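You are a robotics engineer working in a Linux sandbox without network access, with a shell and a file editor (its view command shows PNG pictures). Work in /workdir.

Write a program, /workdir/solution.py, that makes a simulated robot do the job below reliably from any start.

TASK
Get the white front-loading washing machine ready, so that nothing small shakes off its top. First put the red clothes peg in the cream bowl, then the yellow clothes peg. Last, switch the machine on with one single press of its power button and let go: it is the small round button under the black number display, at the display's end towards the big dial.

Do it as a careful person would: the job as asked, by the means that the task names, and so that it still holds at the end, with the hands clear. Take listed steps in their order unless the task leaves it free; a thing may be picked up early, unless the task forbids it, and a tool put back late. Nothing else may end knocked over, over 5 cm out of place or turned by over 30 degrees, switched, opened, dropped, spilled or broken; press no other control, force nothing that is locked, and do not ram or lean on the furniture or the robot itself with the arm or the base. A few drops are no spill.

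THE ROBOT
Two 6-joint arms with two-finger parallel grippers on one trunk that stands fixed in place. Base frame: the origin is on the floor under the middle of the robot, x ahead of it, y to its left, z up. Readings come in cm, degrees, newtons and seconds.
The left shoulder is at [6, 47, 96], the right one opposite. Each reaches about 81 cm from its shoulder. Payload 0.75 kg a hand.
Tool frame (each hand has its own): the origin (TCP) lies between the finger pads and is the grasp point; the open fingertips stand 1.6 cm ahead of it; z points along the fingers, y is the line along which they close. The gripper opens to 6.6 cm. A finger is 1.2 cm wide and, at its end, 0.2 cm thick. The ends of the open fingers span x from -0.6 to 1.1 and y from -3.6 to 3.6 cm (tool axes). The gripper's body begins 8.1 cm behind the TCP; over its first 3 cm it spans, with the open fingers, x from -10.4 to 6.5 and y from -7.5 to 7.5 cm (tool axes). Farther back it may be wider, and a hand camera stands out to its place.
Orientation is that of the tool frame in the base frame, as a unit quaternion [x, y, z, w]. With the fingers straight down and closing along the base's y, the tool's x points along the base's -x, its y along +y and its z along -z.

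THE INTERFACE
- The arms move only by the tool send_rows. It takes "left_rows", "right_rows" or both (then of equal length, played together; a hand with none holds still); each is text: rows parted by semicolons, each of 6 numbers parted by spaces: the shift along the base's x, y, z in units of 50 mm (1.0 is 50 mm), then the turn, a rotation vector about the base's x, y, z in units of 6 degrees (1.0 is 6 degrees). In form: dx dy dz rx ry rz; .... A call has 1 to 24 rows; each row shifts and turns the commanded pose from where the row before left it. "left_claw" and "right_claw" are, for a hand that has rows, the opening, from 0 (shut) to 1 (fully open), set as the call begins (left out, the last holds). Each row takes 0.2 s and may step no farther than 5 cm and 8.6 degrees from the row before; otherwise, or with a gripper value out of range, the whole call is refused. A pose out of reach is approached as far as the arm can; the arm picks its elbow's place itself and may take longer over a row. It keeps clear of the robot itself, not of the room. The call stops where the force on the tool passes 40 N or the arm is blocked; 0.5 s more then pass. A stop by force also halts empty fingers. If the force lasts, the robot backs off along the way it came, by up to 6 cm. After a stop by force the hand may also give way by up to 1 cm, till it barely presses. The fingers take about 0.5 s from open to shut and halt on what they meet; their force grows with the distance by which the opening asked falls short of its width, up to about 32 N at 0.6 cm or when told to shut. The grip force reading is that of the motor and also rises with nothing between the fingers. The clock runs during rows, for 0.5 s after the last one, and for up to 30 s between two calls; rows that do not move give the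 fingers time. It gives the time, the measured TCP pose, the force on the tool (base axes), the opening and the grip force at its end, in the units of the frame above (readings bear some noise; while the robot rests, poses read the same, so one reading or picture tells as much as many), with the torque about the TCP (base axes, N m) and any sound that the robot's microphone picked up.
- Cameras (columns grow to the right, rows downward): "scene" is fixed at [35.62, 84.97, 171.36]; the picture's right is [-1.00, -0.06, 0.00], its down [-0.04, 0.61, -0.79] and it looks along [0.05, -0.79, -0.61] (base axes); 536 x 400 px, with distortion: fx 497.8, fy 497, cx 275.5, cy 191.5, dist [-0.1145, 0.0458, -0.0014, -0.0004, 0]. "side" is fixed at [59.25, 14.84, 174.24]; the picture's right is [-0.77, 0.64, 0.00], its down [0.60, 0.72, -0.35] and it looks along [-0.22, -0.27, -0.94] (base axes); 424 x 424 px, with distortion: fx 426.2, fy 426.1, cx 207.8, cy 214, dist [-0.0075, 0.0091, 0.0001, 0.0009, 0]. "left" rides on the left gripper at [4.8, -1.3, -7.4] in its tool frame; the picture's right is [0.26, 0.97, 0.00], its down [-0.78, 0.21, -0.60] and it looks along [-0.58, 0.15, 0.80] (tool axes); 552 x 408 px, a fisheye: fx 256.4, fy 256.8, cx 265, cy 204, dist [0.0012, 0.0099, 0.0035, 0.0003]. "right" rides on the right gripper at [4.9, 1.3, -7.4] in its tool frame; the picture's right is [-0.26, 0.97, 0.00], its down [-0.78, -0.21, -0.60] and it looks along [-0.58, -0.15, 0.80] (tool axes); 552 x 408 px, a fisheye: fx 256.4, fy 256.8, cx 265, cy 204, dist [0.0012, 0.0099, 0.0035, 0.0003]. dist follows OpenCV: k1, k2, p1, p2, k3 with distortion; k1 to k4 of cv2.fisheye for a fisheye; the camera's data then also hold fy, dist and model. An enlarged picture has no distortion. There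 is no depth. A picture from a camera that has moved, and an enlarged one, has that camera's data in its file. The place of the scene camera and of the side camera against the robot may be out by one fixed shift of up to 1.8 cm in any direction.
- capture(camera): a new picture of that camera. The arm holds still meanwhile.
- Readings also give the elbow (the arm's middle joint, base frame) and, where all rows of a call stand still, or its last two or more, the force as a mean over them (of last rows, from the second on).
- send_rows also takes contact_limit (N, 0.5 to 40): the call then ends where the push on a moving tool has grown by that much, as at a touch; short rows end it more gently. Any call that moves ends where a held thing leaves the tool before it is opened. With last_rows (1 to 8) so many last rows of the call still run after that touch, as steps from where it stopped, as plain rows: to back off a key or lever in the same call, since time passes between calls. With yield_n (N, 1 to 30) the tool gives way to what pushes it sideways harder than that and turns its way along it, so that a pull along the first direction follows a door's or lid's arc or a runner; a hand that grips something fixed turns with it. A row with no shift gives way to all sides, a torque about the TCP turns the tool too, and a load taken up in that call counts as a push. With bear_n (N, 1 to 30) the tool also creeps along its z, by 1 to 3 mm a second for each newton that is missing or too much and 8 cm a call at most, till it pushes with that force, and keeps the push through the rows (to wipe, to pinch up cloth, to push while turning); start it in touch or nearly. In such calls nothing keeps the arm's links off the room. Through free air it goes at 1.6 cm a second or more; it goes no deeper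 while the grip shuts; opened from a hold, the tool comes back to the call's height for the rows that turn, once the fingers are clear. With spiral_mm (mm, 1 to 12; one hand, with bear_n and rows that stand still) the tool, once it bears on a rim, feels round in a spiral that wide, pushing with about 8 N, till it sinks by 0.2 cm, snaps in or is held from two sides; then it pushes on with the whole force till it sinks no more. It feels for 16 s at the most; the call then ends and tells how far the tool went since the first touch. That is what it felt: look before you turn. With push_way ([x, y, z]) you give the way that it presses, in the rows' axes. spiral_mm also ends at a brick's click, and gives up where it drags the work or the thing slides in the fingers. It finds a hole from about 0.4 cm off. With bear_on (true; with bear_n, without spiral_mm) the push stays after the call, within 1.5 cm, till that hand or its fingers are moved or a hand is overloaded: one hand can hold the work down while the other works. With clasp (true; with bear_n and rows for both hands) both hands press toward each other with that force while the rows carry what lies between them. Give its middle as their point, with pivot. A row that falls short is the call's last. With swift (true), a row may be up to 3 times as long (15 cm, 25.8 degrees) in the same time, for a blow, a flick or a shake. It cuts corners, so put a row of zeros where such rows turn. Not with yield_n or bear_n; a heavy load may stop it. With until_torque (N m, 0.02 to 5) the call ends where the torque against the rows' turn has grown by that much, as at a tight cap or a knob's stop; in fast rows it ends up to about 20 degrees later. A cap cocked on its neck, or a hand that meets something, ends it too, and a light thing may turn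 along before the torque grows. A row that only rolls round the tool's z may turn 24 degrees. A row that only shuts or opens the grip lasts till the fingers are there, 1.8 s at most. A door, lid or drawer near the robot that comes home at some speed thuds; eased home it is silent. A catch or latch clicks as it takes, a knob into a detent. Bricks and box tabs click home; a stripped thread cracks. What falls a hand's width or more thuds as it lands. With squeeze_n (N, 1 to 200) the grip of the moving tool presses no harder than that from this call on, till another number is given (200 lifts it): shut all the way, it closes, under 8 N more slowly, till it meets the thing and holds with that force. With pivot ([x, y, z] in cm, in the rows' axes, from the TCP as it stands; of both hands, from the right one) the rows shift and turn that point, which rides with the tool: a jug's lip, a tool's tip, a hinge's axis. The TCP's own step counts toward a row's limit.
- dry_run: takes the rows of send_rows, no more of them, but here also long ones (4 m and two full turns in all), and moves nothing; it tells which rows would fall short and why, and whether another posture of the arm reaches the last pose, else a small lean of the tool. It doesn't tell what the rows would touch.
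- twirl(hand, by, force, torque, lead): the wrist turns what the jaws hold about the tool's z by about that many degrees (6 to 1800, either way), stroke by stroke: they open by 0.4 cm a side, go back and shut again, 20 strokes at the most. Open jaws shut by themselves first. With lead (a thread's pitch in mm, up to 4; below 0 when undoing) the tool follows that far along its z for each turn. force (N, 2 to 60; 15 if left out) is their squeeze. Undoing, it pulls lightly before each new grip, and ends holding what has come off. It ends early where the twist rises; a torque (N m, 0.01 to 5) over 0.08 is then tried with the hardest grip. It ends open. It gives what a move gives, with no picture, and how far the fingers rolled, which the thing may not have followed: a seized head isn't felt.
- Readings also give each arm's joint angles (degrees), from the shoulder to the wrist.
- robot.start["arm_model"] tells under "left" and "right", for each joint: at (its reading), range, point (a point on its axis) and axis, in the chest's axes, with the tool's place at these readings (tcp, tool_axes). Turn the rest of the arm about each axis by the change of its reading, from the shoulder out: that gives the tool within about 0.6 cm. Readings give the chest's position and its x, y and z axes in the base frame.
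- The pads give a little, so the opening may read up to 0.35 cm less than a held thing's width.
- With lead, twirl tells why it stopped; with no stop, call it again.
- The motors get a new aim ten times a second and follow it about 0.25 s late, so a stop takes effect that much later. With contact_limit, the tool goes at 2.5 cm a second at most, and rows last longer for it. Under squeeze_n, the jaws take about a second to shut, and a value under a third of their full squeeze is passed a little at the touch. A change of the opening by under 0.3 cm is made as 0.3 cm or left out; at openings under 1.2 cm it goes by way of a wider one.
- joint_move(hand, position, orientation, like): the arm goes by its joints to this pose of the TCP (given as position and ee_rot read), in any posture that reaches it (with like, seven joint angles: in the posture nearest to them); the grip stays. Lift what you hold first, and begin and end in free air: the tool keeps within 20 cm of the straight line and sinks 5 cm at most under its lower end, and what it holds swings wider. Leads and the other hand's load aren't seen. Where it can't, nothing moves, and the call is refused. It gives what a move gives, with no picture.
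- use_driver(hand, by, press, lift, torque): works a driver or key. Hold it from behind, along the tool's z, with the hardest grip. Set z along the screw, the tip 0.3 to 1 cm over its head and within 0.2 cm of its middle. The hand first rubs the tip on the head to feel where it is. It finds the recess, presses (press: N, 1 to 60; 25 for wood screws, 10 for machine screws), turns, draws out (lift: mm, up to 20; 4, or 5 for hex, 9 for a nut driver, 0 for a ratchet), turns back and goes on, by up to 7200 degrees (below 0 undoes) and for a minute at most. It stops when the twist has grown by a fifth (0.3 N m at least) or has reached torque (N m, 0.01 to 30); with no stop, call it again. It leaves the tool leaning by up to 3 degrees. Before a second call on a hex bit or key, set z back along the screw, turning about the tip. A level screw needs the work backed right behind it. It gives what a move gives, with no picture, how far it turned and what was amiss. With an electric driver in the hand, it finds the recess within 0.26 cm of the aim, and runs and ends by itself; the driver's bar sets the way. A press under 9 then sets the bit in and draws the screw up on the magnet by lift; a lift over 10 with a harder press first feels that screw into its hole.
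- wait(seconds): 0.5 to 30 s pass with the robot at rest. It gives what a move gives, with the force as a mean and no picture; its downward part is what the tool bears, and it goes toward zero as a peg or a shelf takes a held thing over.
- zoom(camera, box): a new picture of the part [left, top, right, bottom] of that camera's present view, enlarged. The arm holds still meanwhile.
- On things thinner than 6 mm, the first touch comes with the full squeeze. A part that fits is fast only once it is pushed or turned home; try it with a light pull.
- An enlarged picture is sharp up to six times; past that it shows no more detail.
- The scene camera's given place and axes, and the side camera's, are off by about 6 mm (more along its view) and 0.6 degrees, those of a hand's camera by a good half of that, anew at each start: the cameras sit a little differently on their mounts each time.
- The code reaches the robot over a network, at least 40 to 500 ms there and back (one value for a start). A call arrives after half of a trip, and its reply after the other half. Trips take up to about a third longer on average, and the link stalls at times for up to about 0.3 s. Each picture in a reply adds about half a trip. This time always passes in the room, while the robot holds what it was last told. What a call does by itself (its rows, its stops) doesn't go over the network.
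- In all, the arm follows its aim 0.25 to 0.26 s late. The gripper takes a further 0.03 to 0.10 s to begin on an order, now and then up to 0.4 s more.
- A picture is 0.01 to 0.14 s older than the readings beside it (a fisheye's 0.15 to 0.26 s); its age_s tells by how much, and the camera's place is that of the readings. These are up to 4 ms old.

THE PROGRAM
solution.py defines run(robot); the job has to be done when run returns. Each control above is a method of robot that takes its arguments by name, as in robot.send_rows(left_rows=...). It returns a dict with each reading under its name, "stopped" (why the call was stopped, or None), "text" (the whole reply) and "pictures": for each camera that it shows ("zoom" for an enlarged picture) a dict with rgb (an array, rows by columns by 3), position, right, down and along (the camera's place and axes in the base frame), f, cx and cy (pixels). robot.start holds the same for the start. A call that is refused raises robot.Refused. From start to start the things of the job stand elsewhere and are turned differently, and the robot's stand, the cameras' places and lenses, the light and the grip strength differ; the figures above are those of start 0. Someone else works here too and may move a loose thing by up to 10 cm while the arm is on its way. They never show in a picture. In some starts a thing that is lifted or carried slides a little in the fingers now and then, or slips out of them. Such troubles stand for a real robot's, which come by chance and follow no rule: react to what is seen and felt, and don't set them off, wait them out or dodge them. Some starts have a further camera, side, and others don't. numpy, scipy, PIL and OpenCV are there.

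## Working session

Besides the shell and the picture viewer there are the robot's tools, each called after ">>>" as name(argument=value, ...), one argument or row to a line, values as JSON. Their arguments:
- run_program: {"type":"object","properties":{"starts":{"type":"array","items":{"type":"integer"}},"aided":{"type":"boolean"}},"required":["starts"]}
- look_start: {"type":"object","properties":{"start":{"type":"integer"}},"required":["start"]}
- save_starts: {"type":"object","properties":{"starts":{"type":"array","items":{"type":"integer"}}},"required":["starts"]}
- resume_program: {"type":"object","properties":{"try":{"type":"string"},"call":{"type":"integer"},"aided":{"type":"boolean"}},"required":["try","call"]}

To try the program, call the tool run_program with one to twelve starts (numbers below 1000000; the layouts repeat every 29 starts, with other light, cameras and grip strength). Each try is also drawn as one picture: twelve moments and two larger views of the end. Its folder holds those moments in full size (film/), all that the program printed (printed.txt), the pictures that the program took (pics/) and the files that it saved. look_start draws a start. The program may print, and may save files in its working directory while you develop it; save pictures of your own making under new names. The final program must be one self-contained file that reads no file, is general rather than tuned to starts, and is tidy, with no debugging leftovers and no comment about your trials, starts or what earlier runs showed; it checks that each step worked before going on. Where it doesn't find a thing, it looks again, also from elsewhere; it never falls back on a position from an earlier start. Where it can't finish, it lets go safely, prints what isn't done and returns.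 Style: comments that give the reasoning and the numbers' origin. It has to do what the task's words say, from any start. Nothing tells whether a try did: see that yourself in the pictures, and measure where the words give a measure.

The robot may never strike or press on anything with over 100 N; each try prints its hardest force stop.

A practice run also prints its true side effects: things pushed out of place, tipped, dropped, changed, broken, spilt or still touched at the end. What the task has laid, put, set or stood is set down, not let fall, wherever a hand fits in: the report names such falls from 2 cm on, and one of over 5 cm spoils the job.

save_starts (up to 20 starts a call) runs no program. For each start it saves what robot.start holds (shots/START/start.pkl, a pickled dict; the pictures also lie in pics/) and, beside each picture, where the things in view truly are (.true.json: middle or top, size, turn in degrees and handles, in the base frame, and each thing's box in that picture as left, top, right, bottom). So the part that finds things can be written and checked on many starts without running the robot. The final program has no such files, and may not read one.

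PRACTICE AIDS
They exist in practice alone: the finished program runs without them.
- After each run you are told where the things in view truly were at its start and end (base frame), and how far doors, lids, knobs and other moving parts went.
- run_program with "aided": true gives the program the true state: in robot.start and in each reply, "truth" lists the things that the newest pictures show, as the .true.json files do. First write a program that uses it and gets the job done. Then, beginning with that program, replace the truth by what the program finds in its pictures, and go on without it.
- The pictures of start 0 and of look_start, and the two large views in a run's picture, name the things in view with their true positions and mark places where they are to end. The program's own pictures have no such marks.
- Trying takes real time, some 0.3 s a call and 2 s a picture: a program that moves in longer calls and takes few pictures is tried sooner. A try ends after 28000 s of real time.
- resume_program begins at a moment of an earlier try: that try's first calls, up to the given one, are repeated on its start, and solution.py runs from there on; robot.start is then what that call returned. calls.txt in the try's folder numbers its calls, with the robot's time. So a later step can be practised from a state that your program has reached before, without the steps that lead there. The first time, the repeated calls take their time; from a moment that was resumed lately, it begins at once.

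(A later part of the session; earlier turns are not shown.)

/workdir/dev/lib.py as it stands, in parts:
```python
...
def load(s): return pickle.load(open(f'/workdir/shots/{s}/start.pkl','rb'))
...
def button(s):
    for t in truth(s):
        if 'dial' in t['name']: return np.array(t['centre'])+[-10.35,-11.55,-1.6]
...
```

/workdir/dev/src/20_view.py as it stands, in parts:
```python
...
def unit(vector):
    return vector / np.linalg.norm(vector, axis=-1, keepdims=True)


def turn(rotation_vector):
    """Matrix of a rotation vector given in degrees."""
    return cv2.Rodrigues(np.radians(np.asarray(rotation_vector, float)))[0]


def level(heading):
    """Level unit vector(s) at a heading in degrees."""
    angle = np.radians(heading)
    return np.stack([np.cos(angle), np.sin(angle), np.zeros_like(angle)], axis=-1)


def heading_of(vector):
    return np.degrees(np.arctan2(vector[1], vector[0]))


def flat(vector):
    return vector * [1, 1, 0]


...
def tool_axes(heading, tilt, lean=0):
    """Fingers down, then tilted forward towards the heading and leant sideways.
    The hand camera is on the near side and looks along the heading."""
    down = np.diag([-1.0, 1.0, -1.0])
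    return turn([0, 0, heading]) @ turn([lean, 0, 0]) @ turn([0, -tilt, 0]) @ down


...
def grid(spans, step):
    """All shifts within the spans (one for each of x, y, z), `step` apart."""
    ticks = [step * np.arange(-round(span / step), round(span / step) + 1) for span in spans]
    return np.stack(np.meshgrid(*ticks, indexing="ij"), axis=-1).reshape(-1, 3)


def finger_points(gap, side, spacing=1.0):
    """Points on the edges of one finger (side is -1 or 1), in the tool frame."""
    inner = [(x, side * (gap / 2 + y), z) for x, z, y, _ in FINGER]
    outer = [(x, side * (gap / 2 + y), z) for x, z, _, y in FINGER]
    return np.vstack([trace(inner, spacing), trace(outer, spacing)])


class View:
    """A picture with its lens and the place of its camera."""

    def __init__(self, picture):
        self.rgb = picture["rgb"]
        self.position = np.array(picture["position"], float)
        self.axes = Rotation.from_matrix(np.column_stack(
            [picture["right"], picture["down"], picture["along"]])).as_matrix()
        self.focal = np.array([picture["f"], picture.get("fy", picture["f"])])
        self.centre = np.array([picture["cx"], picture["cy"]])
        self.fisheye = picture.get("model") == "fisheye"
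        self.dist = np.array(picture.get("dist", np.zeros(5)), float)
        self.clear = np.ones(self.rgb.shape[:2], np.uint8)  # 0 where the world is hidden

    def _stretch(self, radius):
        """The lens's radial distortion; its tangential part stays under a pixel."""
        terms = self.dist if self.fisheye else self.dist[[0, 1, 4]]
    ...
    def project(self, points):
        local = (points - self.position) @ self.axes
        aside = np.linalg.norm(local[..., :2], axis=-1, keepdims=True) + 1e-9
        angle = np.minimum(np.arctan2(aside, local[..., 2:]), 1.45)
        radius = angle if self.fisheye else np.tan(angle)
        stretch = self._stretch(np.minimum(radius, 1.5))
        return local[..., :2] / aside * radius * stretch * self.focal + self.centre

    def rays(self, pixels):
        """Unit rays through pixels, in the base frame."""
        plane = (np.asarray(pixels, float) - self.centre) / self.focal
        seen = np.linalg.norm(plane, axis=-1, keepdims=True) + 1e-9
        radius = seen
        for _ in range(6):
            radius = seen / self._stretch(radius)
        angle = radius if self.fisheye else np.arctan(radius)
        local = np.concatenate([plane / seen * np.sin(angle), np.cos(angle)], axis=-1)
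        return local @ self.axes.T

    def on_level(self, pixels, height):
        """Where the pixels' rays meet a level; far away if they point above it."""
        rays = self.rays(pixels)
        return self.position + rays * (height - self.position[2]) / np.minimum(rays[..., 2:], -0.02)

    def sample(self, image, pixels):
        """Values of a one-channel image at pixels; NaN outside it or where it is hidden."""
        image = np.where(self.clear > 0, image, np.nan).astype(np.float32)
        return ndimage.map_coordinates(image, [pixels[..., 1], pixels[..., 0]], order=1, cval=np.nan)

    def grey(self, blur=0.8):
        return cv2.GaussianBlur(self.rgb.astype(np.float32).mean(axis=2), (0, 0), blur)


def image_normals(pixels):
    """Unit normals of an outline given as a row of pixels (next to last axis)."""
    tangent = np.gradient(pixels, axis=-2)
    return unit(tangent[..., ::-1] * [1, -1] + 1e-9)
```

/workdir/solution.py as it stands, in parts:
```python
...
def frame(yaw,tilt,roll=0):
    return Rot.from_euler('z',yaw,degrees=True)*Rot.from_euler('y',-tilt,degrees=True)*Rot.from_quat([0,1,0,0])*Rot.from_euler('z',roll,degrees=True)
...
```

```bash
cd /workdir/dev; cat > src/10_head.py <<'EOF'
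"""Put the red, then the yellow clothes peg into the bowl, and switch the washing machine on.

The right arm handles the pegs and the left one presses the button. The readings of these
light arms are centimetres off, so each arm calibrates itself on what its hand camera sees,
and every last move is aimed from a close look. Units are cm, degrees and newtons.
"""
from typing import NamedTuple

import cv2
import numpy as np
from scipy import ndimage
from scipy.optimize import least_squares
from scipy.spatial.transform import Rotation

UP = np.array([0.0, 0.0, 1.0])

# The arm, from its model: shoulder to elbow, elbow to wrist, wrist to TCP.
UPPER_ARM, FOREARM, HAND = 30.58, 30.0, 20.0
SHOULDERS = {"left": np.array([6.0, 47.0, 96.0]), "right": np.array([6.0, -47.0, 96.0])}
REACH = 59.4  # of the wrist: a centimetre short of the stretched arm, left for corrections
JOINT_DOUBT = np.array([1.0, 1.0, 1.0, 3.0, 3.0, 3.0])  # how far off each joint's zero may be

# The gripper in its tool frame, measured in pictures of it.
FULL_GAP = 6.6
# A finger's outline: x, z, and how far its inner and outer face lie beyond the gap.
FINGER = [(3.05, -7.0, 0.4, 2.4), (3.05, -4.2, 0.4, 2.4), (0.89, 1.6, 0.0, 0.1),
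          (-0.1, 1.6, 0.0, 0.1), (-3.0, -5.0, 0.5, 2.3), (-3.0, -7.0, 0.5, 2.3)]
# The fingertip's edges that the hand camera sees: x, y beyond the gap, z.
TIP_OUTLINE = np.array([(1.35, 1.32, -1.0), (0.89, -0.02, 1.6),
                        (-0.1, -0.03, 1.6), (-0.99, 0.2, -1.0)])
TIP = np.array([0.4, 0.0, 1.6])  # middle of the fingertips

# The machine and the things on it.
TOP = 85.0  # height of the machine's top


class Trouble(Exception):
    """A step did not work."""


EOF
python3 - <<'EOF'
s=open('/workdir/dev/src/20_view.py').read()
s=s.replace('''class View:
    """A picture with its lens and the place of its camera."""

    def __init__(self, picture):
        self.rgb = picture["rgb"]
        self.position = np.array(picture["position"], float)
        self.axes = Rotation.from_matrix(np.column_stack(
            [picture["right"], picture["down"], picture["along"]])).as_matrix()
''','''class Pose(NamedTuple):
    """A frame: its origin and, as columns, its axes."""
    position: np.ndarray
    axes: np.ndarray

    def place(self, points):
        """From this frame into the base frame."""
        return self.position + points @ self.axes.T

    def local(self, points):
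        """From the base frame into this frame."""
        return (points - self.position) @ self.axes

    def carry(self, other):
        return Pose(self.place(other.position), self.axes @ other.axes)

    def shifted(self, shift):
        return Pose(self.position + shift, self.axes)


def tip_at(place, axes, tip=TIP):
    """The tool's pose that has this point of the fingertips at the place."""
    return Pose(place - axes @ tip, axes)


def turn_between(start, end):
    """Rotation vector in degrees that takes the axes `start` to `end`."""
    return Rotation.from_matrix(end @ start.T).as_rotvec(degrees=True)


class View:
    """A picture with its lens and the place of its camera."""

    def __init__(self, picture):
        self.rgb = picture["rgb"]
        axes = np.column_stack([picture["right"], picture["down"], picture["along"]])
        self.camera = Pose(np.array(picture["position"], float),
                           Rotation.from_matrix(axes).as_matrix())
''')
s=s.replace("local = (points - self.position) @ self.axes\n        aside","local = self.camera.local(points)\n        aside")
s=s.replace("return local @ self.axes.T","return local @ self.camera.axes.T")
s=s.replace("""        rays = self.rays(pixels)
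        return self.position + rays * (height - self.position[2]) / np.minimum(rays[..., 2:], -0.02)""","""        rays, eye = self.rays(pixels), self.camera.position
        return eye + rays * (height - eye[2]) / np.minimum(rays[..., 2:], -0.02)""")
open('/workdir/dev/src/20_view.py','w').write(s+"\n\n")
EOF
cat > src/30_arm.py <<'EOF'
# ---------------------------------------------------------------- the arm

def camera_shift(view, tool, gap):
    """How far the hand camera sits from its given place (tool axes), by its view of the fingers."""
    def contrast(shifts, width):
        brightness = np.minimum(view.grey(blur=width / 2), 200)
        total = 0
        for side in (-1, 1):
            corners = (TIP_OUTLINE + [0, gap / 2, 0]) * [1, side, 1]
            for first, second in zip(corners, corners[1:]):
                edge = np.linspace(first, second, 14)[1:-1]
                pixels = view.project(tool.place(edge - shifts[:, None]))
                inward = side * width * image_normals(pixels)
                step = view.sample(brightness, pixels - inward) - view.sample(brightness, pixels + inward)
                total = total + np.nansum(step, axis=1)
        return total

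    shift = np.zeros(3)
    for span, step, width in ((1.2, 0.24, 4.5), (0.3, 0.1, 3.0), (0.12, 0.04, 1.5)):
        shifts = shift + grid([span] * 3, step)
        shift = shifts[np.argmax(contrast(shifts, width))]
    return shift


class Arm:
    """One arm with its hand camera. Its poses are true ones, as far as it is calibrated."""

    def __init__(self, robot, side):
        self.robot, self.side, self.shoulder = robot, side, SHOULDERS[side]
        self.offsets = np.zeros(6)  # true joint angles less those read
        self._read(robot.start)
        self.command = self.reading
        self.mount = camera_shift(View(robot.start["pictures"][side]), self.reading, self.gap)

    def _read(self, reply):
        axes = Rotation.from_quat(reply[f"{self.side}_ee_rot"]).as_matrix()
        self.reading = Pose(np.array(reply[f"{self.side}_position"], float), axes)
        self.gap = reply[f"{self.side}_finger_gap"]
        self.force = np.array(reply[f"{self.side}_force"], float)
        self.reply = reply

    def wrist(self, pose):
        return pose.position - HAND * pose.axes[..., 2]

    def joints(self, pose):
        """Axis and a point on it for each joint, with the tool at the pose and the elbow up."""
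        wrist = self.wrist(pose)
        along, across = unit(wrist - self.shoulder), unit(np.cross(UP, wrist - self.shoulder))
        span = min(np.linalg.norm(wrist - self.shoulder), UPPER_ARM + FOREARM - 0.05)
        ahead = (span ** 2 + UPPER_ARM ** 2 - FOREARM ** 2) / (2 * span)
        elbow = (self.shoulder + ahead * along
                 + np.sqrt(UPPER_ARM ** 2 - ahead ** 2) * np.cross(along, across))
        forearm, fingers = unit(wrist - elbow), pose.axes[:, 2]
        return [(UP, self.shoulder), (across, self.shoulder), (across, elbow),
                (forearm, wrist), (unit(np.cross(forearm, fingers)), wrist), (fingers, wrist)]

    def correction(self, joints, offsets):
        """The rigid move from where the hand is read to where it is."""
        move = Pose(np.zeros(3), np.eye(3))
        for (axis, point), angle in zip(joints, offsets):
            matrix = turn(axis * angle)
            move = move.carry(Pose(point - matrix @ point, matrix))
        return move

    def true_pose(self, reading):
        return self.correction(self.joints(reading), self.offsets).carry(reading)

    @property
    def pose(self):
        return self.true_pose(self.reading)

    def _towards(self, command, now, wanted):
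        """The command, changed by what is missing from `now` to `wanted`, within reach."""
        command = Pose(command.position + wanted.position - now.position,
                       turn(turn_between(now.axes, wanted.axes)) @ command.axes)
        span = self.wrist(command) - self.shoulder
        excess = np.linalg.norm(span) - (UPPER_ARM + FOREARM - 0.15)
        return command.shifted(-max(excess, 0) * unit(span))

    def path(self, start, end, shares):
        """Poses between two, swinging round the shoulder as the arm's first joint does."""
        def unswung(pose):
            azimuth = heading_of(pose.position - self.shoulder)
            back = turn([0, 0, -azimuth])
            return azimuth, back @ (pose.position - self.shoulder), back @ pose.axes

        (azimuth, position, axes), (last_azimuth, last_position, last_axes) = unswung(start), unswung(end)
        twist = turn_between(axes, last_axes)
        return [Pose(self.shoulder, turn([0, 0, azimuth + share * (last_azimuth - azimuth)])).carry(
                Pose(position + share * (last_position - position), turn(share * twist) @ axes))
                for share in shares]

    def _send(self, poses, gap=None, **options):
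        """Play commanded poses as rows. Tells whether they ran to their end."""
        if gap is not None:
            options[f"{self.side}_claw"] = gap / FULL_GAP
        for first in range(0, len(poses), 24):
            rows = []
            for pose in poses[first:first + 24]:
                row = np.r_[(pose.position - self.command.position) / 5,
                            turn_between(self.command.axes, pose.axes) / 6]
                rows.append(" ".join(f"{value:.5f}" for value in row))
                self.command = pose
            self._read(self.robot.send_rows(**{f"{self.side}_rows": ";".join(rows)}, **options))
            if self.reply["stopped"]:
                self.command = self.reading  # a stop drops the old command
                return False
        return True

    def _glide(self, command, step, gap):
        """Start and stop gently, at most `step` cm and twice as many degrees a row."""
        probe = self.path(self.command, command, np.linspace(0, 1, 9))
        length = 8 * max(max(np.linalg.norm(b.position - a.position),
                             np.linalg.norm(turn_between(a.axes, b.axes)) / 2)
                         for a, b in zip(probe, probe[1:]))
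        count = 1 + int(np.pi / 2 * length / step)
        shares = (1 - np.cos(np.pi * np.arange(1, count + 1) / count)) / 2
        # The last row stands still: pictures are a quarter of a second old.
        if not self._send(self.path(self.command, command, np.r_[shares, 1]), gap):
            raise Trouble(f"the {self.side} arm was stopped ({self.reply['stopped']})")

    def move(self, pose, step=3.0, gap=None):
        """Go to the pose; friction leaves the hand up to a centimetre short of it."""
        command = pose
        for _ in range(3):
            command = self._towards(command, self.true_pose(command), pose)
        self._glide(command, step, gap)

    def steer(self, pose, step=1.0, gap=None):
        """Add to the command just what the readings lack of the pose."""
        self._glide(self._towards(self.command, self.pose, pose), step, gap)

    def settle(self, pose, within=0.2):
        """Work off the joints' friction until the hand is at the pose."""
        for _ in range(5):
            if np.linalg.norm(self.pose.place(TIP) - pose.place(TIP)) < within:
                break
            self.steer(pose)

    def set_gap(self, gap, **options):
        self._send([self.command] * 5, gap, **options)

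    def look(self, spot=None, radius=8.0):
        """A picture from the hand; given a spot, an enlarged one of so many cm round it."""
        view = self._view(self.robot.capture(camera=self.side)["pictures"][self.side])
        if spot is None:
            return view
        size = np.array(view.rgb.shape[1::-1])
        half = view.focal[0] * np.arctan2(radius, np.linalg.norm(spot - view.camera.position))
        middle = np.clip(view.project(spot), 0, size)
        box = np.r_[np.maximum(middle - half, 0), np.minimum(middle + half, size)]
        return self._view(self.robot.zoom(camera=self.side, box=[int(v) for v in box])["pictures"]["zoom"])

    def _view(self, picture):
        view = View(picture)
        view.joints = self.joints(self.reading)
        view.read_camera = view.camera.shifted(self.reading.axes @ self.mount)
        view.camera = self.correction(view.joints, self.offsets).carry(view.read_camera)
        for side in (-1, 1):
            points = self.pose.place(finger_points(self.gap, side))
            ahead = points[view.camera.local(points)[:, 2] > 1.5]
            hull = cv2.convexHull(np.clip(view.project(ahead), -4000, 4000).astype(np.int32))
            cv2.fillConvexPoly(view.clear, hull, 0)
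        return view


EOF
cat > src/90_run.py <<'EOF'
def around_right(radius, azimuth, height, tilt, veer=0):
    place = flat(SHOULDERS["right"]) + radius * level(azimuth) + height * UP
    return Pose(place, tool_axes(azimuth + veer, tilt))


def run(robot):
    left, right = Arm(robot, "left"), Arm(robot, "right")
    left.move(Pose(np.array([30.0, 30.0, 106.0]), tool_axes(-35, 10)))
    azimuth = heading_of(right.pose.position - right.shoulder)
    if azimuth < 25:
        right.move(around_right(35, azimuth, 96, 45))
        right.move(around_right(35, 45, 96, 45))
    for v in [(38,45,106,10,0),(45,38,104,40,-10),(44,50,101,35,-35),(44,27,98,30,25),(52,32,97,40,0)]:
        right.move(around_right(*v))
        right.look()
    right.look(flat(SHOULDERS["right"]) + 69 * level(28) + 88 * UP, 14)
    right.move(around_right(36, 25, 97, 40))
    for p,h,t in [((24,14,100),-40,30),((27,10,92),-35,35),((29,8,85),-30,38)]:
        left.move(Pose(np.array(p,float),tool_axes(h,t)))
        left.look()
        print(left.reply['left_joint angles'])
    left.look(np.array([37,-5,78.]),12)
EOF
cat > harness.py <<'EOF'

# ---- development harness (not part of the final program)
import pickle as _pk, traceback as _tb
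LOG=[]
class _Spy:
    def __init__(s,r): s._r=r; s.start=r.start; s.Refused=r.Refused; s.truth=r.start.get('truth'); s.n=0
    def __getattr__(s,name):
        f=getattr(s._r,name)
        def g(**k):
            s.n+=1
            r=f(**k)
            if r.get('truth'): s.truth=r['truth']
            if name=='send_rows':
                t=r['text']
                if r['stopped'] or any(w in t.lower() for w in('sound','click','thud','heard','short')): print('  CALL',s.n,r['stopped'],'|',[l for l in t.split('\n') if not l.startswith(('left_','right_','chest','time'))])
            return r
        return g
_view0=Arm._view
def _view1(self,picture):
    v=_view0(self,picture)
    pic=dict(picture); pic['rgb']=cv2.imencode('.png',picture['rgb'])[1]
    LOG.append(dict(side=self.side,pic=pic,reading=tuple(self.reading),gap=self.gap,offsets=self.offsets.copy(),mount=self.mount,truth=self.robot.truth,n=self.robot.n,time=self.reply['time']))
    return v
Arm._view=_view1
_run0=run
def run(robot):
    np.set_printoptions(precision=2,suppress=True,linewidth=200)
    spy=_Spy(robot)
    try: _run0(spy)
    except Exception: print(_tb.format_exc())
    _pk.dump(LOG,open('views.pkl','wb'))
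    print('calls',spy.n,'views',len(LOG))
EOF
cat > build.sh <<'EOF'
#!/bin/sh
cd /workdir/dev
cat src/*.py > ../solution.py
[ "$1" = dev ] && cat harness.py >> ../solution.py
python3 -c "import ast;ast.parse(open('/workdir/solution.py').read())" && wc -l ../solution.py
EOF
chmod +x build.sh; ./build.sh dev
```

```text
404 ../solution.py
```

>>> run_program(
  starts=[7,9,14,19,21,22,1,16],
  aided=true,
)

```text
start 7: the program ran to its end; ended at 30 s after 22 calls; force stops 0; side effects: none; picture: runs/007_start7/film.png
truly, at the start (base frame, cm): clothes peg middle [52.3, -28.8, 85.5], turned -57.0 degrees; crumb bowl middle [66.7, -22.7, 88.2], turned 44.0 degrees; clothes peg middle [56.4, -15.9, 85.5], turned -124.0 degrees; washing machine power button middle [39.2, -1.0, 76.0], slid to -0.0 (shut 0.0, open 0.2); right laundry drawer middle [50.8, -39.5, 129.6], slid to 0.0 (shut 0.0, open 21.8); washing machine start button middle [31.7, -8.4, 76.0], slid to -0.0 (shut 0.0, open 0.2); washing machine program dial middle [49.5, 10.6, 77.6], turned to 0.0 degrees (shut 0.0, open 315.0); clothes peg jaw middle [53.0, -28.4, 85.5], turned to -0.0 degrees (shut 0.0, open 14.0); clothes peg jaw middle [57.0, -16.5, 85.5], turned to -0.0 degrees (shut 0.0, open 14.0)
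truly, at the end (base frame, cm): clothes peg middle [52.3, -28.8, 85.5], turned -57.0 degrees; crumb bowl middle [66.7, -22.7, 88.2], turned 44.0 degrees; clothes peg middle [56.4, -15.9, 85.5], turned -124.0 degrees; washing machine power button middle [39.2, -1.0, 76.0], slid to -0.0 (shut 0.0, open 0.2); clothes peg jaw middle [53.0, -28.4, 85.5], turned to -0.0 degrees (shut 0.0, open 14.0); washing machine start button middle [31.7, -8.4, 76.0], slid to -0.0 (shut 0.0, open 0.2); washing machine program dial middle [49.5, 10.6, 77.6], turned to 0.0 degrees (shut 0.0, open 315.0); clothes peg jaw middle [57.0, -16.5, 85.5], turned to -0.0 degrees (shut 0.0, open 14.0); right laundry drawer middle [50.8, -39.5, 129.6], slid to 0.0 (shut 0.0, open 21.8); washing machine soap drawer middle [68.8, 16.9, 77.0], slid to 0.0 (shut 0.0, open 20.0)
truly, parts that move: washing machine power button slides from 0 (shut) to 2 (open) mm: -0 at the start, -0 to -0 on the way, -0 at the end; right laundry drawer slides from 0 (shut) to 218 (open) mm: 0 at the start, 0 to 0 on the way, 0 at the end; washing machine start button slides from 0 (shut) to 2 (open) mm: -0 at the start, -0 to -0 on the way, -0 at the end; washing machine program dial turns from 0 (shut) to 315 (open) degrees: 0 at the start, 0 to 0 on the way, 0 at the end; clothes peg jaw turns from 0 (shut) to 14 (open) degrees: -0 at the start, -0 to -0 on the way, -0 at the end; clothes peg jaw turns from 0 (shut) to 14 (open) degrees: -0 at the start, -0 to -0 on the way, -0 at the end; washing machine soap drawer slides from 0 (shut) to 200 (open) mm: 0 at the start, 0 to 0 on the way, 0 at the end
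[68.0, -12.9, 0.0, 118.9, -17.3, 47.5, 36.5]
[68.3, 1.7, 0.0, 122.1, -37.0, 30.5, 61.0]
[69.0, 15.6, 0.0, 121.4, -63.6, 25.0, 93.5]
calls 22 views 12

start 9: the program ran to its end; ended at 41 s after 25 calls; force stops 0; side effects: none; picture: runs/007_start9/film.png
truly, at the start (base frame, cm): clothes peg middle [55.8, -25.5, 85.5], turned 20.0 degrees; crumb bowl middle [70.1, -13.4, 88.2], turned -35.0 degrees; clothes peg middle [59.7, -3.8, 85.5], turned 52.0 degrees; washing machine power button middle [39.2, -8.0, 76.0], slid to -0.0 (shut 0.0, open 0.2); washing machine program dial middle [49.5, 3.5, 77.6], turned to 0.0 degrees (shut 0.0, open 315.0); washing machine start button middle [31.7, -15.5, 76.0], slid to -0.0 (shut 0.0, open 0.2); clothes peg jaw middle [59.1, -3.1, 85.5], turned to -0.0 degrees (shut 0.0, open 14.0)
truly, at the end (base frame, cm): clothes peg middle [55.8, -25.5, 85.5], turned 20.0 degrees; crumb bowl middle [70.1, -13.4, 88.2], turned -35.0 degrees; clothes peg middle [59.7, -3.8, 85.5], turned 52.0 degrees; washing machine power button middle [39.2, -8.0, 76.0], slid to -0.0 (shut 0.0, open 0.2); clothes peg jaw middle [55.7, -24.7, 85.5], turned to -0.0 degrees (shut 0.0, open 14.0); washing machine program dial middle [49.5, 3.5, 77.6], turned to 0.0 degrees (shut 0.0, open 315.0); washing machine start button middle [31.7, -15.5, 76.0], slid to -0.0 (shut 0.0, open 0.2); clothes peg jaw middle [59.1, -3.1, 85.5], turned to -0.0 degrees (shut 0.0, open 14.0); right laundry drawer middle [50.8, -46.6, 129.6], slid to 0.0 (shut 0.0, open 21.8); washing machine soap drawer middle [68.8, 9.8, 77.0], slid to 0.0 (shut 0.0, open 20.0)
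truly, parts that move: washing machine power button slides from 0 (shut) to 2 (open) mm: -0 at the start, -0 to -0 on the way, -0 at the end; washing machine program dial turns from 0 (shut) to 315 (open) degrees: 0 at the start, 0 to 0 on the way, 0 at the end; washing machine start button slides from 0 (shut) to 2 (open) mm: -0 at the start, -0 to -0 on the way, -0 at the end; clothes peg jaw turns from 0 (shut) to 14 (open) degrees: -0 at the start, -0 to -0 on the way, -0 at the end; clothes peg jaw turns from 0 (shut) to 14 (open) degrees: -0 at the start, -0 to -0 on the way, -0 at the end; right laundry drawer slides from 0 (shut) to 218 (open) mm: 0 at the start, 0 to 0 on the way, 0 at the end; clothes peg jaw turns from 0 (shut) to 14 (open) degrees: -0 at the start, -0 to -0 on the way, -0 at the end; washing machine soap drawer slides from 0 (shut) to 200 (open) mm: 0 at the start, 0 to 0 on the way, 0 at the end
[67.8, -13.0, 0.0, 118.9, -17.0, 47.5, 36.1]
[68.6, 2.0, 0.0, 121.4, -36.4, 30.8, 60.8]
[68.9, 15.4, 0.0, 121.6, -64.3, 24.7, 94.5]
calls 25 views 12

start 14: the program ran to its end; ended at 26 s after 22 calls; force stops 0; side effects: none; picture: runs/007_start14/film.png
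truly, at the start (base frame, cm): clothes peg middle [47.3, -26.6, 85.5], turned 102.0 degrees; crumb bowl middle [72.8, -22.1, 88.2], turned -58.0 degrees; clothes peg middle [49.5, -20.6, 85.5], turned -62.0 degrees; washing machine power button middle [39.2, -1.0, 76.0], slid to -0.0 (shut 0.0, open 0.2); clothes peg jaw middle [46.5, -26.6, 85.5], turned to -0.0 degrees (shut 0.0, open 14.0); right laundry drawer middle [50.8, -39.5, 129.6], slid to 0.0 (shut 0.0, open 21.8); clothes peg jaw middle [50.3, -20.3, 85.5], turned to -0.0 degrees (shut 0.0, open 14.0); washing machine start button middle [31.7, -8.4, 76.0], slid to -0.0 (shut 0.0, open 0.2)
truly, at the end (base frame, cm): clothes peg middle [47.3, -26.6, 85.5], turned 102.0 degrees; crumb bowl middle [72.8, -22.1, 88.2], turned -58.0 degrees; clothes peg middle [49.5, -20.6, 85.5], turned -62.0 degrees; washing machine power button middle [39.2, -1.0, 76.0], slid to -0.0 (shut 0.0, open 0.2); clothes peg jaw middle [46.5, -26.6, 85.5], turned to -0.0 degrees (shut 0.0, open 14.0); washing machine start button middle [31.7, -8.4, 76.0], slid to -0.0 (shut 0.0, open 0.2); clothes peg jaw middle [50.3, -20.3, 85.5], turned to -0.0 degrees (shut 0.0, open 14.0); washing machine program dial middle [49.5, 10.6, 77.6], turned to 0.0 degrees (shut 0.0, open 315.0); right laundry drawer middle [50.8, -39.5, 129.6], slid to 0.0 (shut 0.0, open 21.8); washing machine soap drawer middle [68.8, 16.9, 77.0], slid to 0.0 (shut 0.0, open 20.0)
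truly, parts that move: washing machine power button slides from 0 (shut) to 2 (open) mm: -0 at the start, -0 to -0 on the way, -0 at the end; clothes peg jaw turns from 0 (shut) to 14 (open) degrees: -0 at the start, -0 to -0 on the way, -0 at the end; right laundry drawer slides from 0 (shut) to 218 (open) mm: 0 at the start, 0 to 0 on the way, 0 at the end; clothes peg jaw turns from 0 (shut) to 14 (open) degrees: -0 at the start, -0 to -0 on the way, -0 at the end; washing machine start button slides from 0 (shut) to 2 (open) mm: -0 at the start, -0 to -0 on the way, -0 at the end; washing machine program dial turns from 0 (shut) to 315 (open) degrees: 0 at the start, 0 to 0 on the way, 0 at the end; washing machine soap drawer slides from 0 (shut) to 200 (open) mm: 0 at the start, 0 to 0 on the way, 0 at the end
[69.1, -12.0, 0.0, 119.1, -19.9, 47.4, 39.3]
[69.5, 3.3, 0.0, 121.4, -40.0, 31.5, 64.7]
[69.6, 16.9, 0.0, 120.8, -65.9, 25.8, 96.2]
calls 22 views 12

start 19: the program ran to its end; ended at 31 s after 22 calls; force stops 0; side effects: none; picture: runs/007_start19/film.png
truly, at the start (base frame, cm): clothes peg middle [45.0, -22.9, 85.5], turned 47.0 degrees; crumb bowl middle [62.3, -8.3, 88.2], turned 130.0 degrees; clothes peg middle [57.3, 4.5, 85.5], turned -121.0 degrees; washing machine power button middle [42.7, -4.5, 76.0], slid to -0.0 (shut 0.0, open 0.2); clothes peg jaw middle [44.5, -22.2, 85.5], turned to -0.0 degrees (shut 0.0, open 14.0); washing machine start button middle [35.3, -11.9, 76.0], slid to -0.0 (shut 0.0, open 0.2); right laundry drawer middle [54.4, -43.1, 129.6], slid to 0.0 (shut 0.0, open 21.8); clothes peg jaw middle [57.9, 3.9, 85.5], turned to -0.0 degrees (shut 0.0, open 14.0); washing machine program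 dial middle [53.1, 7.0, 77.6], turned to 0.0 degrees (shut 0.0, open 315.0); washing powder box middle [67.5, 14.6, 97.5], turned -135.0 degrees
truly, at the end (base frame, cm): clothes peg middle [45.0, -22.9, 85.5], turned 47.0 degrees; crumb bowl middle [62.3, -8.3, 88.2], turned 130.0 degrees; clothes peg middle [57.3, 4.5, 85.5], turned -121.0 degrees; washing machine power button middle [42.7, -4.5, 76.0], slid to -0.0 (shut 0.0, open 0.2); clothes peg jaw middle [44.5, -22.2, 85.5], turned to -0.0 degrees (shut 0.0, open 14.0); washing machine start button middle [35.3, -11.9, 76.0], slid to -0.0 (shut 0.0, open 0.2); washing machine program dial middle [53.1, 7.0, 77.6], turned to 0.0 degrees (shut 0.0, open 315.0); clothes peg jaw middle [57.9, 3.9, 85.5], turned to -0.0 degrees (shut 0.0, open 14.0); right laundry drawer middle [54.4, -43.1, 129.6], slid to 0.0 (shut 0.0, open 21.8); washing powder box middle [67.5, 14.6, 97.5], turned -135.0 degrees
truly, parts that move: washing machine power button slides from 0 (shut) to 2 (open) mm: -0 at the start, -0 to -0 on the way, -0 at the end; clothes peg jaw turns from 0 (shut) to 14 (open) degrees: -0 at the start, -0 to -0 on the way, -0 at the end; washing machine start button slides from 0 (shut) to 2 (open) mm: -0 at the start, -0 to -0 on the way, -0 at the end; right laundry drawer slides from 0 (shut) to 218 (open) mm: 0 at the start, 0 to 0 on the way, 0 at the end; clothes peg jaw turns from 0 (shut) to 14 (open) degrees: -0 at the start, -0 to -0 on the way, -0 at the end; washing machine program dial turns from 0 (shut) to 315 (open) degrees: 0 at the start, 0 to 0 on the way, 0 at the end; washing machine soap drawer slides from 0 (shut) to 200 (open) mm: 0 at the start, 0 to 0 on the way, 0 at the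 end
[68.1, -12.5, 0.0, 119.1, -17.8, 47.3, 37.2]
[68.5, 2.3, 0.0, 121.3, -36.6, 31.1, 60.8]
[68.9, 15.9, 0.0, 121.4, -64.5, 24.7, 94.5]
calls 22 views 12

start 21: the program ran to its end; ended at 36 s after 22 calls; force stops 0; side effects: none; picture: runs/007_start21/film.png
truly, at the start (base frame, cm): clothes peg middle [52.1, -28.0, 85.5], turned 106.0 degrees; crumb bowl middle [64.0, -15.9, 88.2], turned 27.0 degrees; clothes peg middle [58.5, -3.4, 85.5], turned 6.0 degrees; washing machine power button middle [39.2, -1.0, 76.0], slid to -0.0 (shut 0.0, open 0.2); clothes peg jaw middle [51.2, -28.1, 85.5], turned to -0.0 degrees (shut 0.0, open 14.0); washing machine start button middle [31.7, -8.4, 76.0], slid to -0.0 (shut 0.0, open 0.2); right laundry drawer middle [50.8, -39.5, 129.6], slid to 0.0 (shut 0.0, open 21.8); washing machine program dial middle [49.5, 10.6, 77.6], turned to 0.0 degrees (shut 0.0, open 315.0); washing powder box middle [65.3, 8.7, 97.5], turned -135.0 degrees; clothes peg jaw middle [58.5, -2.6, 85.5], turned to -0.0 degrees (shut 0.0, open 14.0)
truly, at the end (base frame, cm): clothes peg middle [52.1, -28.0, 85.5], turned 106.0 degrees; crumb bowl middle [64.0, -15.9, 88.2], turned 27.0 degrees; clothes peg middle [58.5, -3.4, 85.5], turned 6.0 degrees; washing machine power button middle [39.2, -1.0, 76.0], slid to -0.0 (shut 0.0, open 0.2); clothes peg jaw middle [51.2, -28.1, 85.5], turned to -0.0 degrees (shut 0.0, open 14.0); washing machine start button middle [31.7, -8.4, 76.0], slid to -0.0 (shut 0.0, open 0.2); washing machine program dial middle [49.5, 10.6, 77.6], turned to 0.0 degrees (shut 0.0, open 315.0); clothes peg jaw middle [58.5, -2.6, 85.5], turned to -0.0 degrees (shut 0.0, open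 14.0); right laundry drawer middle [50.8, -39.5, 129.6], slid to 0.0 (shut 0.0, open 21.8); washing powder box middle [65.3, 8.7, 97.5], turned -135.0 degrees; washing machine soap drawer middle [68.8, 16.9, 77.0], slid to 0.0 (shut 0.0, open 20.0)
truly, parts that move: washing machine power button slides from 0 (shut) to 2 (open) mm: -0 at the start, -0 to -0 on the way, -0 at the end; clothes peg jaw turns from 0 (shut) to 14 (open) degrees: -0 at the start, -0 to -0 on the way, -0 at the end; washing machine start button slides from 0 (shut) to 2 (open) mm: -0 at the start, -0 to -0 on the way, -0 at the end; right laundry drawer slides from 0 (shut) to 218 (open) mm: 0 at the start, 0 to 0 on the way, 0 at the end; washing machine program dial turns from 0 (shut) to 315 (open) degrees: 0 at the start, 0 to 0 on the way, 0 at the end; clothes peg jaw turns from 0 (shut) to 14 (open) degrees: -0 at the start, -0 to -0 on the way, -0 at the end; washing machine soap drawer slides from 0 (shut) to 200 (open) mm: 0 at the start, 0 to 0 on the way, 0 at the end
[67.9, -12.7, 0.0, 119.0, -17.3, 47.6, 36.4]
[68.7, 2.0, 0.0, 121.6, -36.9, 31.0, 61.3]
[69.1, 15.7, 0.0, 121.2, -64.0, 25.0, 94.0]
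calls 22 views 12

start 22: the program ran to its end; ended at 30 s after 22 calls; force stops 0; side effects: none; picture: runs/007_start22/film.png
truly, at the start (base frame, cm): clothes peg middle [53.0, -17.4, 85.5], turned 41.0 degrees; crumb bowl middle [69.7, -9.1, 88.2], turned -70.0 degrees; clothes peg middle [58.6, 2.4, 85.5], turned -26.0 degrees; washing machine power button middle [39.2, -1.0, 76.0], slid to -0.0 (shut 0.0, open 0.2); clothes peg jaw middle [52.6, -16.7, 85.5], turned to -0.0 degrees (shut 0.0, open 14.0); washing machine start button middle [31.7, -8.4, 76.0], slid to -0.0 (shut 0.0, open 0.2); right laundry drawer middle [50.8, -39.5, 129.6], slid to 0.0 (shut 0.0, open 21.8); clothes peg jaw middle [59.1, 3.1, 85.5], turned to -0.0 degrees (shut 0.0, open 14.0); washing machine program dial middle [49.5, 10.6, 77.6], turned to 0.0 degrees (shut 0.0, open 315.0)
truly, at the end (base frame, cm): clothes peg middle [53.0, -17.4, 85.5], turned 41.0 degrees; crumb bowl middle [69.7, -9.1, 88.2], turned -70.0 degrees; clothes peg middle [58.6, 2.4, 85.5], turned -26.0 degrees; washing machine power button middle [39.2, -1.0, 76.0], slid to -0.0 (shut 0.0, open 0.2); washing machine start button middle [31.7, -8.4, 76.0], slid to -0.0 (shut 0.0, open 0.2); washing machine program dial middle [49.5, 10.6, 77.6], turned to 0.0 degrees (shut 0.0, open 315.0); clothes peg jaw middle [52.6, -16.7, 85.5], turned to -0.0 degrees (shut 0.0, open 14.0); clothes peg jaw middle [59.1, 3.1, 85.5], turned to -0.0 degrees (shut 0.0, open 14.0); right laundry drawer middle [50.8, -39.5, 129.6], slid to 0.0 (shut 0.0, open 21.8); washing machine soap drawer middle [68.8, 16.9, 77.0], slid to 0.0 (shut 0.0, open 20.0)
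truly, parts that move: washing machine power button slides from 0 (shut) to 2 (open) mm: -0 at the start, -0 to -0 on the way, -0 at the end; clothes peg jaw turns from 0 (shut) to 14 (open) degrees: -0 at the start, -0 to -0 on the way, -0 at the end; washing machine start button slides from 0 (shut) to 2 (open) mm: -0 at the start, -0 to -0 on the way, -0 at the end; right laundry drawer slides from 0 (shut) to 218 (open) mm: 0 at the start, 0 to 0 on the way, 0 at the end; clothes peg jaw turns from 0 (shut) to 14 (open) degrees: -0 at the start, -0 to -0 on the way, -0 at the end; washing machine program dial turns from 0 (shut) to 315 (open) degrees: 0 at the start, 0 to 0 on the way, 0 at the end; washing machine soap drawer slides from 0 (shut) to 200 (open) mm: 0 at the start, 0 to 0 on the way, 0 at the end
[67.9, -12.8, 0.0, 119.4, -17.5, 47.0, 36.6]
[68.4, 2.3, 0.0, 121.5, -36.2, 30.9, 60.4]
[68.8, 15.9, 0.0, 121.4, -65.0, 24.6, 95.0]
calls 22 views 12

start 1: the program ran to its end; ended at 28 s after 22 calls; force stops 0; side effects: none; picture: runs/007_start1/film.png
truly, at the start (base frame, cm): clothes peg middle [58.6, -29.4, 85.5], turned 135.0 degrees; crumb bowl middle [79.6, -29.3, 88.2], turned -51.0 degrees; clothes peg middle [66.5, -16.8, 85.5], turned 42.0 degrees; washing machine power button middle [42.7, -4.5, 76.0], slid to -0.0 (shut 0.0, open 0.2); right laundry drawer middle [54.4, -43.1, 129.6], slid to 0.0 (shut 0.0, open 21.8); clothes peg jaw middle [57.9, -29.8, 85.5], turned to -0.0 degrees (shut 0.0, open 14.0); washing machine start button middle [35.3, -11.9, 76.0], slid to -0.0 (shut 0.0, open 0.2); washing machine program dial middle [53.1, 7.0, 77.6], turned to 0.0 degrees (shut 0.0, open 315.0); clothes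 peg jaw middle [66.1, -16.1, 85.5], turned to -0.0 degrees (shut 0.0, open 14.0)
truly, at the end (base frame, cm): clothes peg middle [58.6, -29.4, 85.5], turned 135.0 degrees; crumb bowl middle [79.6, -29.3, 88.2], turned -51.0 degrees; clothes peg middle [66.5, -16.8, 85.5], turned 42.0 degrees; washing machine power button middle [42.7, -4.5, 76.0], slid to -0.0 (shut 0.0, open 0.2); clothes peg jaw middle [57.9, -29.8, 85.5], turned to -0.0 degrees (shut 0.0, open 14.0); washing machine start button middle [35.3, -11.9, 76.0], slid to -0.0 (shut 0.0, open 0.2); washing machine program dial middle [53.1, 7.0, 77.6], turned to 0.0 degrees (shut 0.0, open 315.0); clothes peg jaw middle [66.1, -16.1, 85.5], turned to -0.0 degrees (shut 0.0, open 14.0); right laundry drawer middle [54.4, -43.1, 129.6], slid to 0.0 (shut 0.0, open 21.8)
truly, parts that move: washing machine power button slides from 0 (shut) to 2 (open) mm: -0 at the start, -0 to -0 on the way, -0 at the end; right laundry drawer slides from 0 (shut) to 218 (open) mm: 0 at the start, 0 to 0 on the way, 0 at the end; clothes peg jaw turns from 0 (shut) to 14 (open) degrees: -0 at the start, -0 to -0 on the way, -0 at the end; washing machine start button slides from 0 (shut) to 2 (open) mm: -0 at the start, -0 to -0 on the way, -0 at the end; washing machine program dial turns from 0 (shut) to 315 (open) degrees: 0 at the start, 0 to 0 on the way, 0 at the end; clothes peg jaw turns from 0 (shut) to 14 (open) degrees: -0 at the start, -0 to -0 on the way, -0 at the end; washing machine soap drawer slides from 0 (shut) to 200 (open) mm: 0 at the start, 0 to 0 on the way, 0 at the end
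[68.1, -13.0, 0.0, 118.9, -17.2, 47.7, 36.6]
[68.5, 1.7, 0.0, 121.7, -36.4, 30.6, 60.8]
[68.9, 15.8, 0.0, 121.6, -65.0, 24.5, 94.8]
calls 22 views 12

start 16: the program ran to its end; ended at 29 s after 22 calls; force stops 0; side effects: none; picture: runs/007_start16/film.png
truly, at the start (base frame, cm): clothes peg middle [46.6, -26.8, 85.5], turned 93.0 degrees; crumb bowl middle [69.1, -21.6, 88.2], turned 138.0 degrees; clothes peg middle [61.2, -7.6, 85.5], turned 42.0 degrees; washing machine power button middle [39.2, -1.0, 76.0], slid to -0.0 (shut 0.0, open 0.2); clothes peg jaw middle [45.8, -26.8, 85.5], turned to -0.0 degrees (shut 0.0, open 14.0); right laundry drawer middle [50.8, -39.5, 129.6], slid to 0.0 (shut 0.0, open 21.8); washing machine start button middle [31.7, -8.4, 76.0], slid to -0.0 (shut 0.0, open 0.2); washing machine program dial middle [49.5, 10.6, 77.6], turned to 0.0 degrees (shut 0.0, open 315.0); clothes peg jaw middle [60.8, -6.9, 85.5], turned to -0.0 degrees (shut 0.0, open 14.0)
truly, at the end (base frame, cm): clothes peg middle [46.6, -26.8, 85.5], turned 93.0 degrees; crumb bowl middle [69.1, -21.6, 88.2], turned 138.0 degrees; clothes peg middle [61.2, -7.6, 85.5], turned 42.0 degrees; washing machine power button middle [39.2, -1.0, 76.0], slid to -0.0 (shut 0.0, open 0.2); clothes peg jaw middle [45.8, -26.8, 85.5], turned to -0.0 degrees (shut 0.0, open 14.0); washing machine start button middle [31.7, -8.4, 76.0], slid to -0.0 (shut 0.0, open 0.2); washing machine program dial middle [49.5, 10.6, 77.6], turned to 0.0 degrees (shut 0.0, open 315.0); clothes peg jaw middle [60.8, -6.9, 85.5], turned to -0.0 degrees (shut 0.0, open 14.0); right laundry drawer middle [50.8, -39.5, 129.6], slid to 0.0 (shut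 0.0, open 21.8); washing machine soap drawer middle [68.8, 16.9, 77.0], slid to 0.0 (shut 0.0, open 20.0)
truly, parts that move: washing machine power button slides from 0 (shut) to 2 (open) mm: -0 at the start, -0 to -0 on the way, -0 at the end; clothes peg jaw turns from 0 (shut) to 14 (open) degrees: -0 at the start, -0 to -0 on the way, -0 at the end; right laundry drawer slides from 0 (shut) to 218 (open) mm: 0 at the start, 0 to 0 on the way, 0 at the end; washing machine start button slides from 0 (shut) to 2 (open) mm: -0 at the start, -0 to -0 on the way, -0 at the end; washing machine program dial turns from 0 (shut) to 315 (open) degrees: 0 at the start, 0 to 0 on the way, 0 at the end; clothes peg jaw turns from 0 (shut) to 14 (open) degrees: -0 at the start, -0 to -0 on the way, -0 at the end; washing machine soap drawer slides from 0 (shut) to 200 (open) mm: 0 at the start, 0 to 0 on the way, 0 at the end
[68.2, -12.7, 0.0, 118.9, -17.7, 47.6, 37.0]
[68.6, 2.2, 0.0, 121.4, -37.0, 30.8, 60.9]
[69.0, 15.8, 0.0, 121.4, -64.6, 24.9, 94.7]
calls 22 views 12
```

```bash
cd /workdir/dev; cat > dv.py <<'EOF'
"""offline access to the program's parts and to logged views"""
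import glob,pickle,numpy as np,cv2,types
from PIL import Image
S=types.ModuleType('S')
import sys; sys.modules['S']=S
exec(''.join(open(f).read() for f in sorted(glob.glob('/workdir/dev/src/*.py'))),S.__dict__)
np.set_printoptions(precision=2,suppress=True,linewidth=200)
def arm(side,mount):
    a=S.Arm.__new__(S.Arm);a.side=side;a.shoulder=S.SHOULDERS[side];a.offsets=np.zeros(6);a.mount=mount;a.sightings=[];a.touches=[];return a
def log(run): return pickle.load(open(f'/workdir/runs/{run}/views.pkl','rb'))
def view(a,l,logged=False):
    p=dict(l['pic']);p['rgb']=cv2.imdecode(p['rgb'],cv2.IMREAD_UNCHANGED)
    a.reading=S.Pose(*l['reading']);a.gap=l['gap']
    if logged:a.offsets=l['offsets']
    return a._view(p)
def sheet(ims,cols,out='/tmp/a.png',w=480,h=355):
    T=[]
    for i in ims:
        if i.ndim==2:i=np.dstack([np.clip(i,0,255).astype(np.uint8)]*3)
        k=min(w/i.shape[1],h/i.shape[0]);r=cv2.resize(i,None,fx=k,fy=k,interpolation=cv2.INTER_AREA if k<1 else cv2.INTER_CUBIC)[:h,:w]
        t=np.zeros((h,w,3),np.uint8);t[:r.shape[0],:r.shape[1]]=r;T.append(t)
    while len(T)%cols:T.append(0*T[0])
    Image.fromarray(np.vstack([np.hstack(T[i:i+cols]) for i in range(0,len(T),cols)])).save(out)
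def dots(im,px,col=(255,0,255),r=1):
    for q in np.reshape(px,(-1,2)):
        if np.all(np.abs(q)<5000):cv2.circle(im,tuple(np.round(q).astype(int).tolist()),r,col,-1)
def find(L,word):
    for l in L[::-1]:
        for t in l['truth'] or []:
            if word in t['name']:return t
EOF
python3 - <<'EOF'
from dv import *
ims=[]
for s in (7,19,1,9,21):
    L=log(f'007_start{s}');a=arm('right',L[0]['mount'])
    for k in (0,1,2,4,6):
        v=view(a,L[k]);im=v.rgb.copy();im[cv2.morphologyEx(v.clear,cv2.MORPH_GRADIENT,np.ones((2,2)))>0]=(255,0,255);ims.append(im)
sheet(ims,5,w=400,h=296)
EOF
```

```text
(no output)
```

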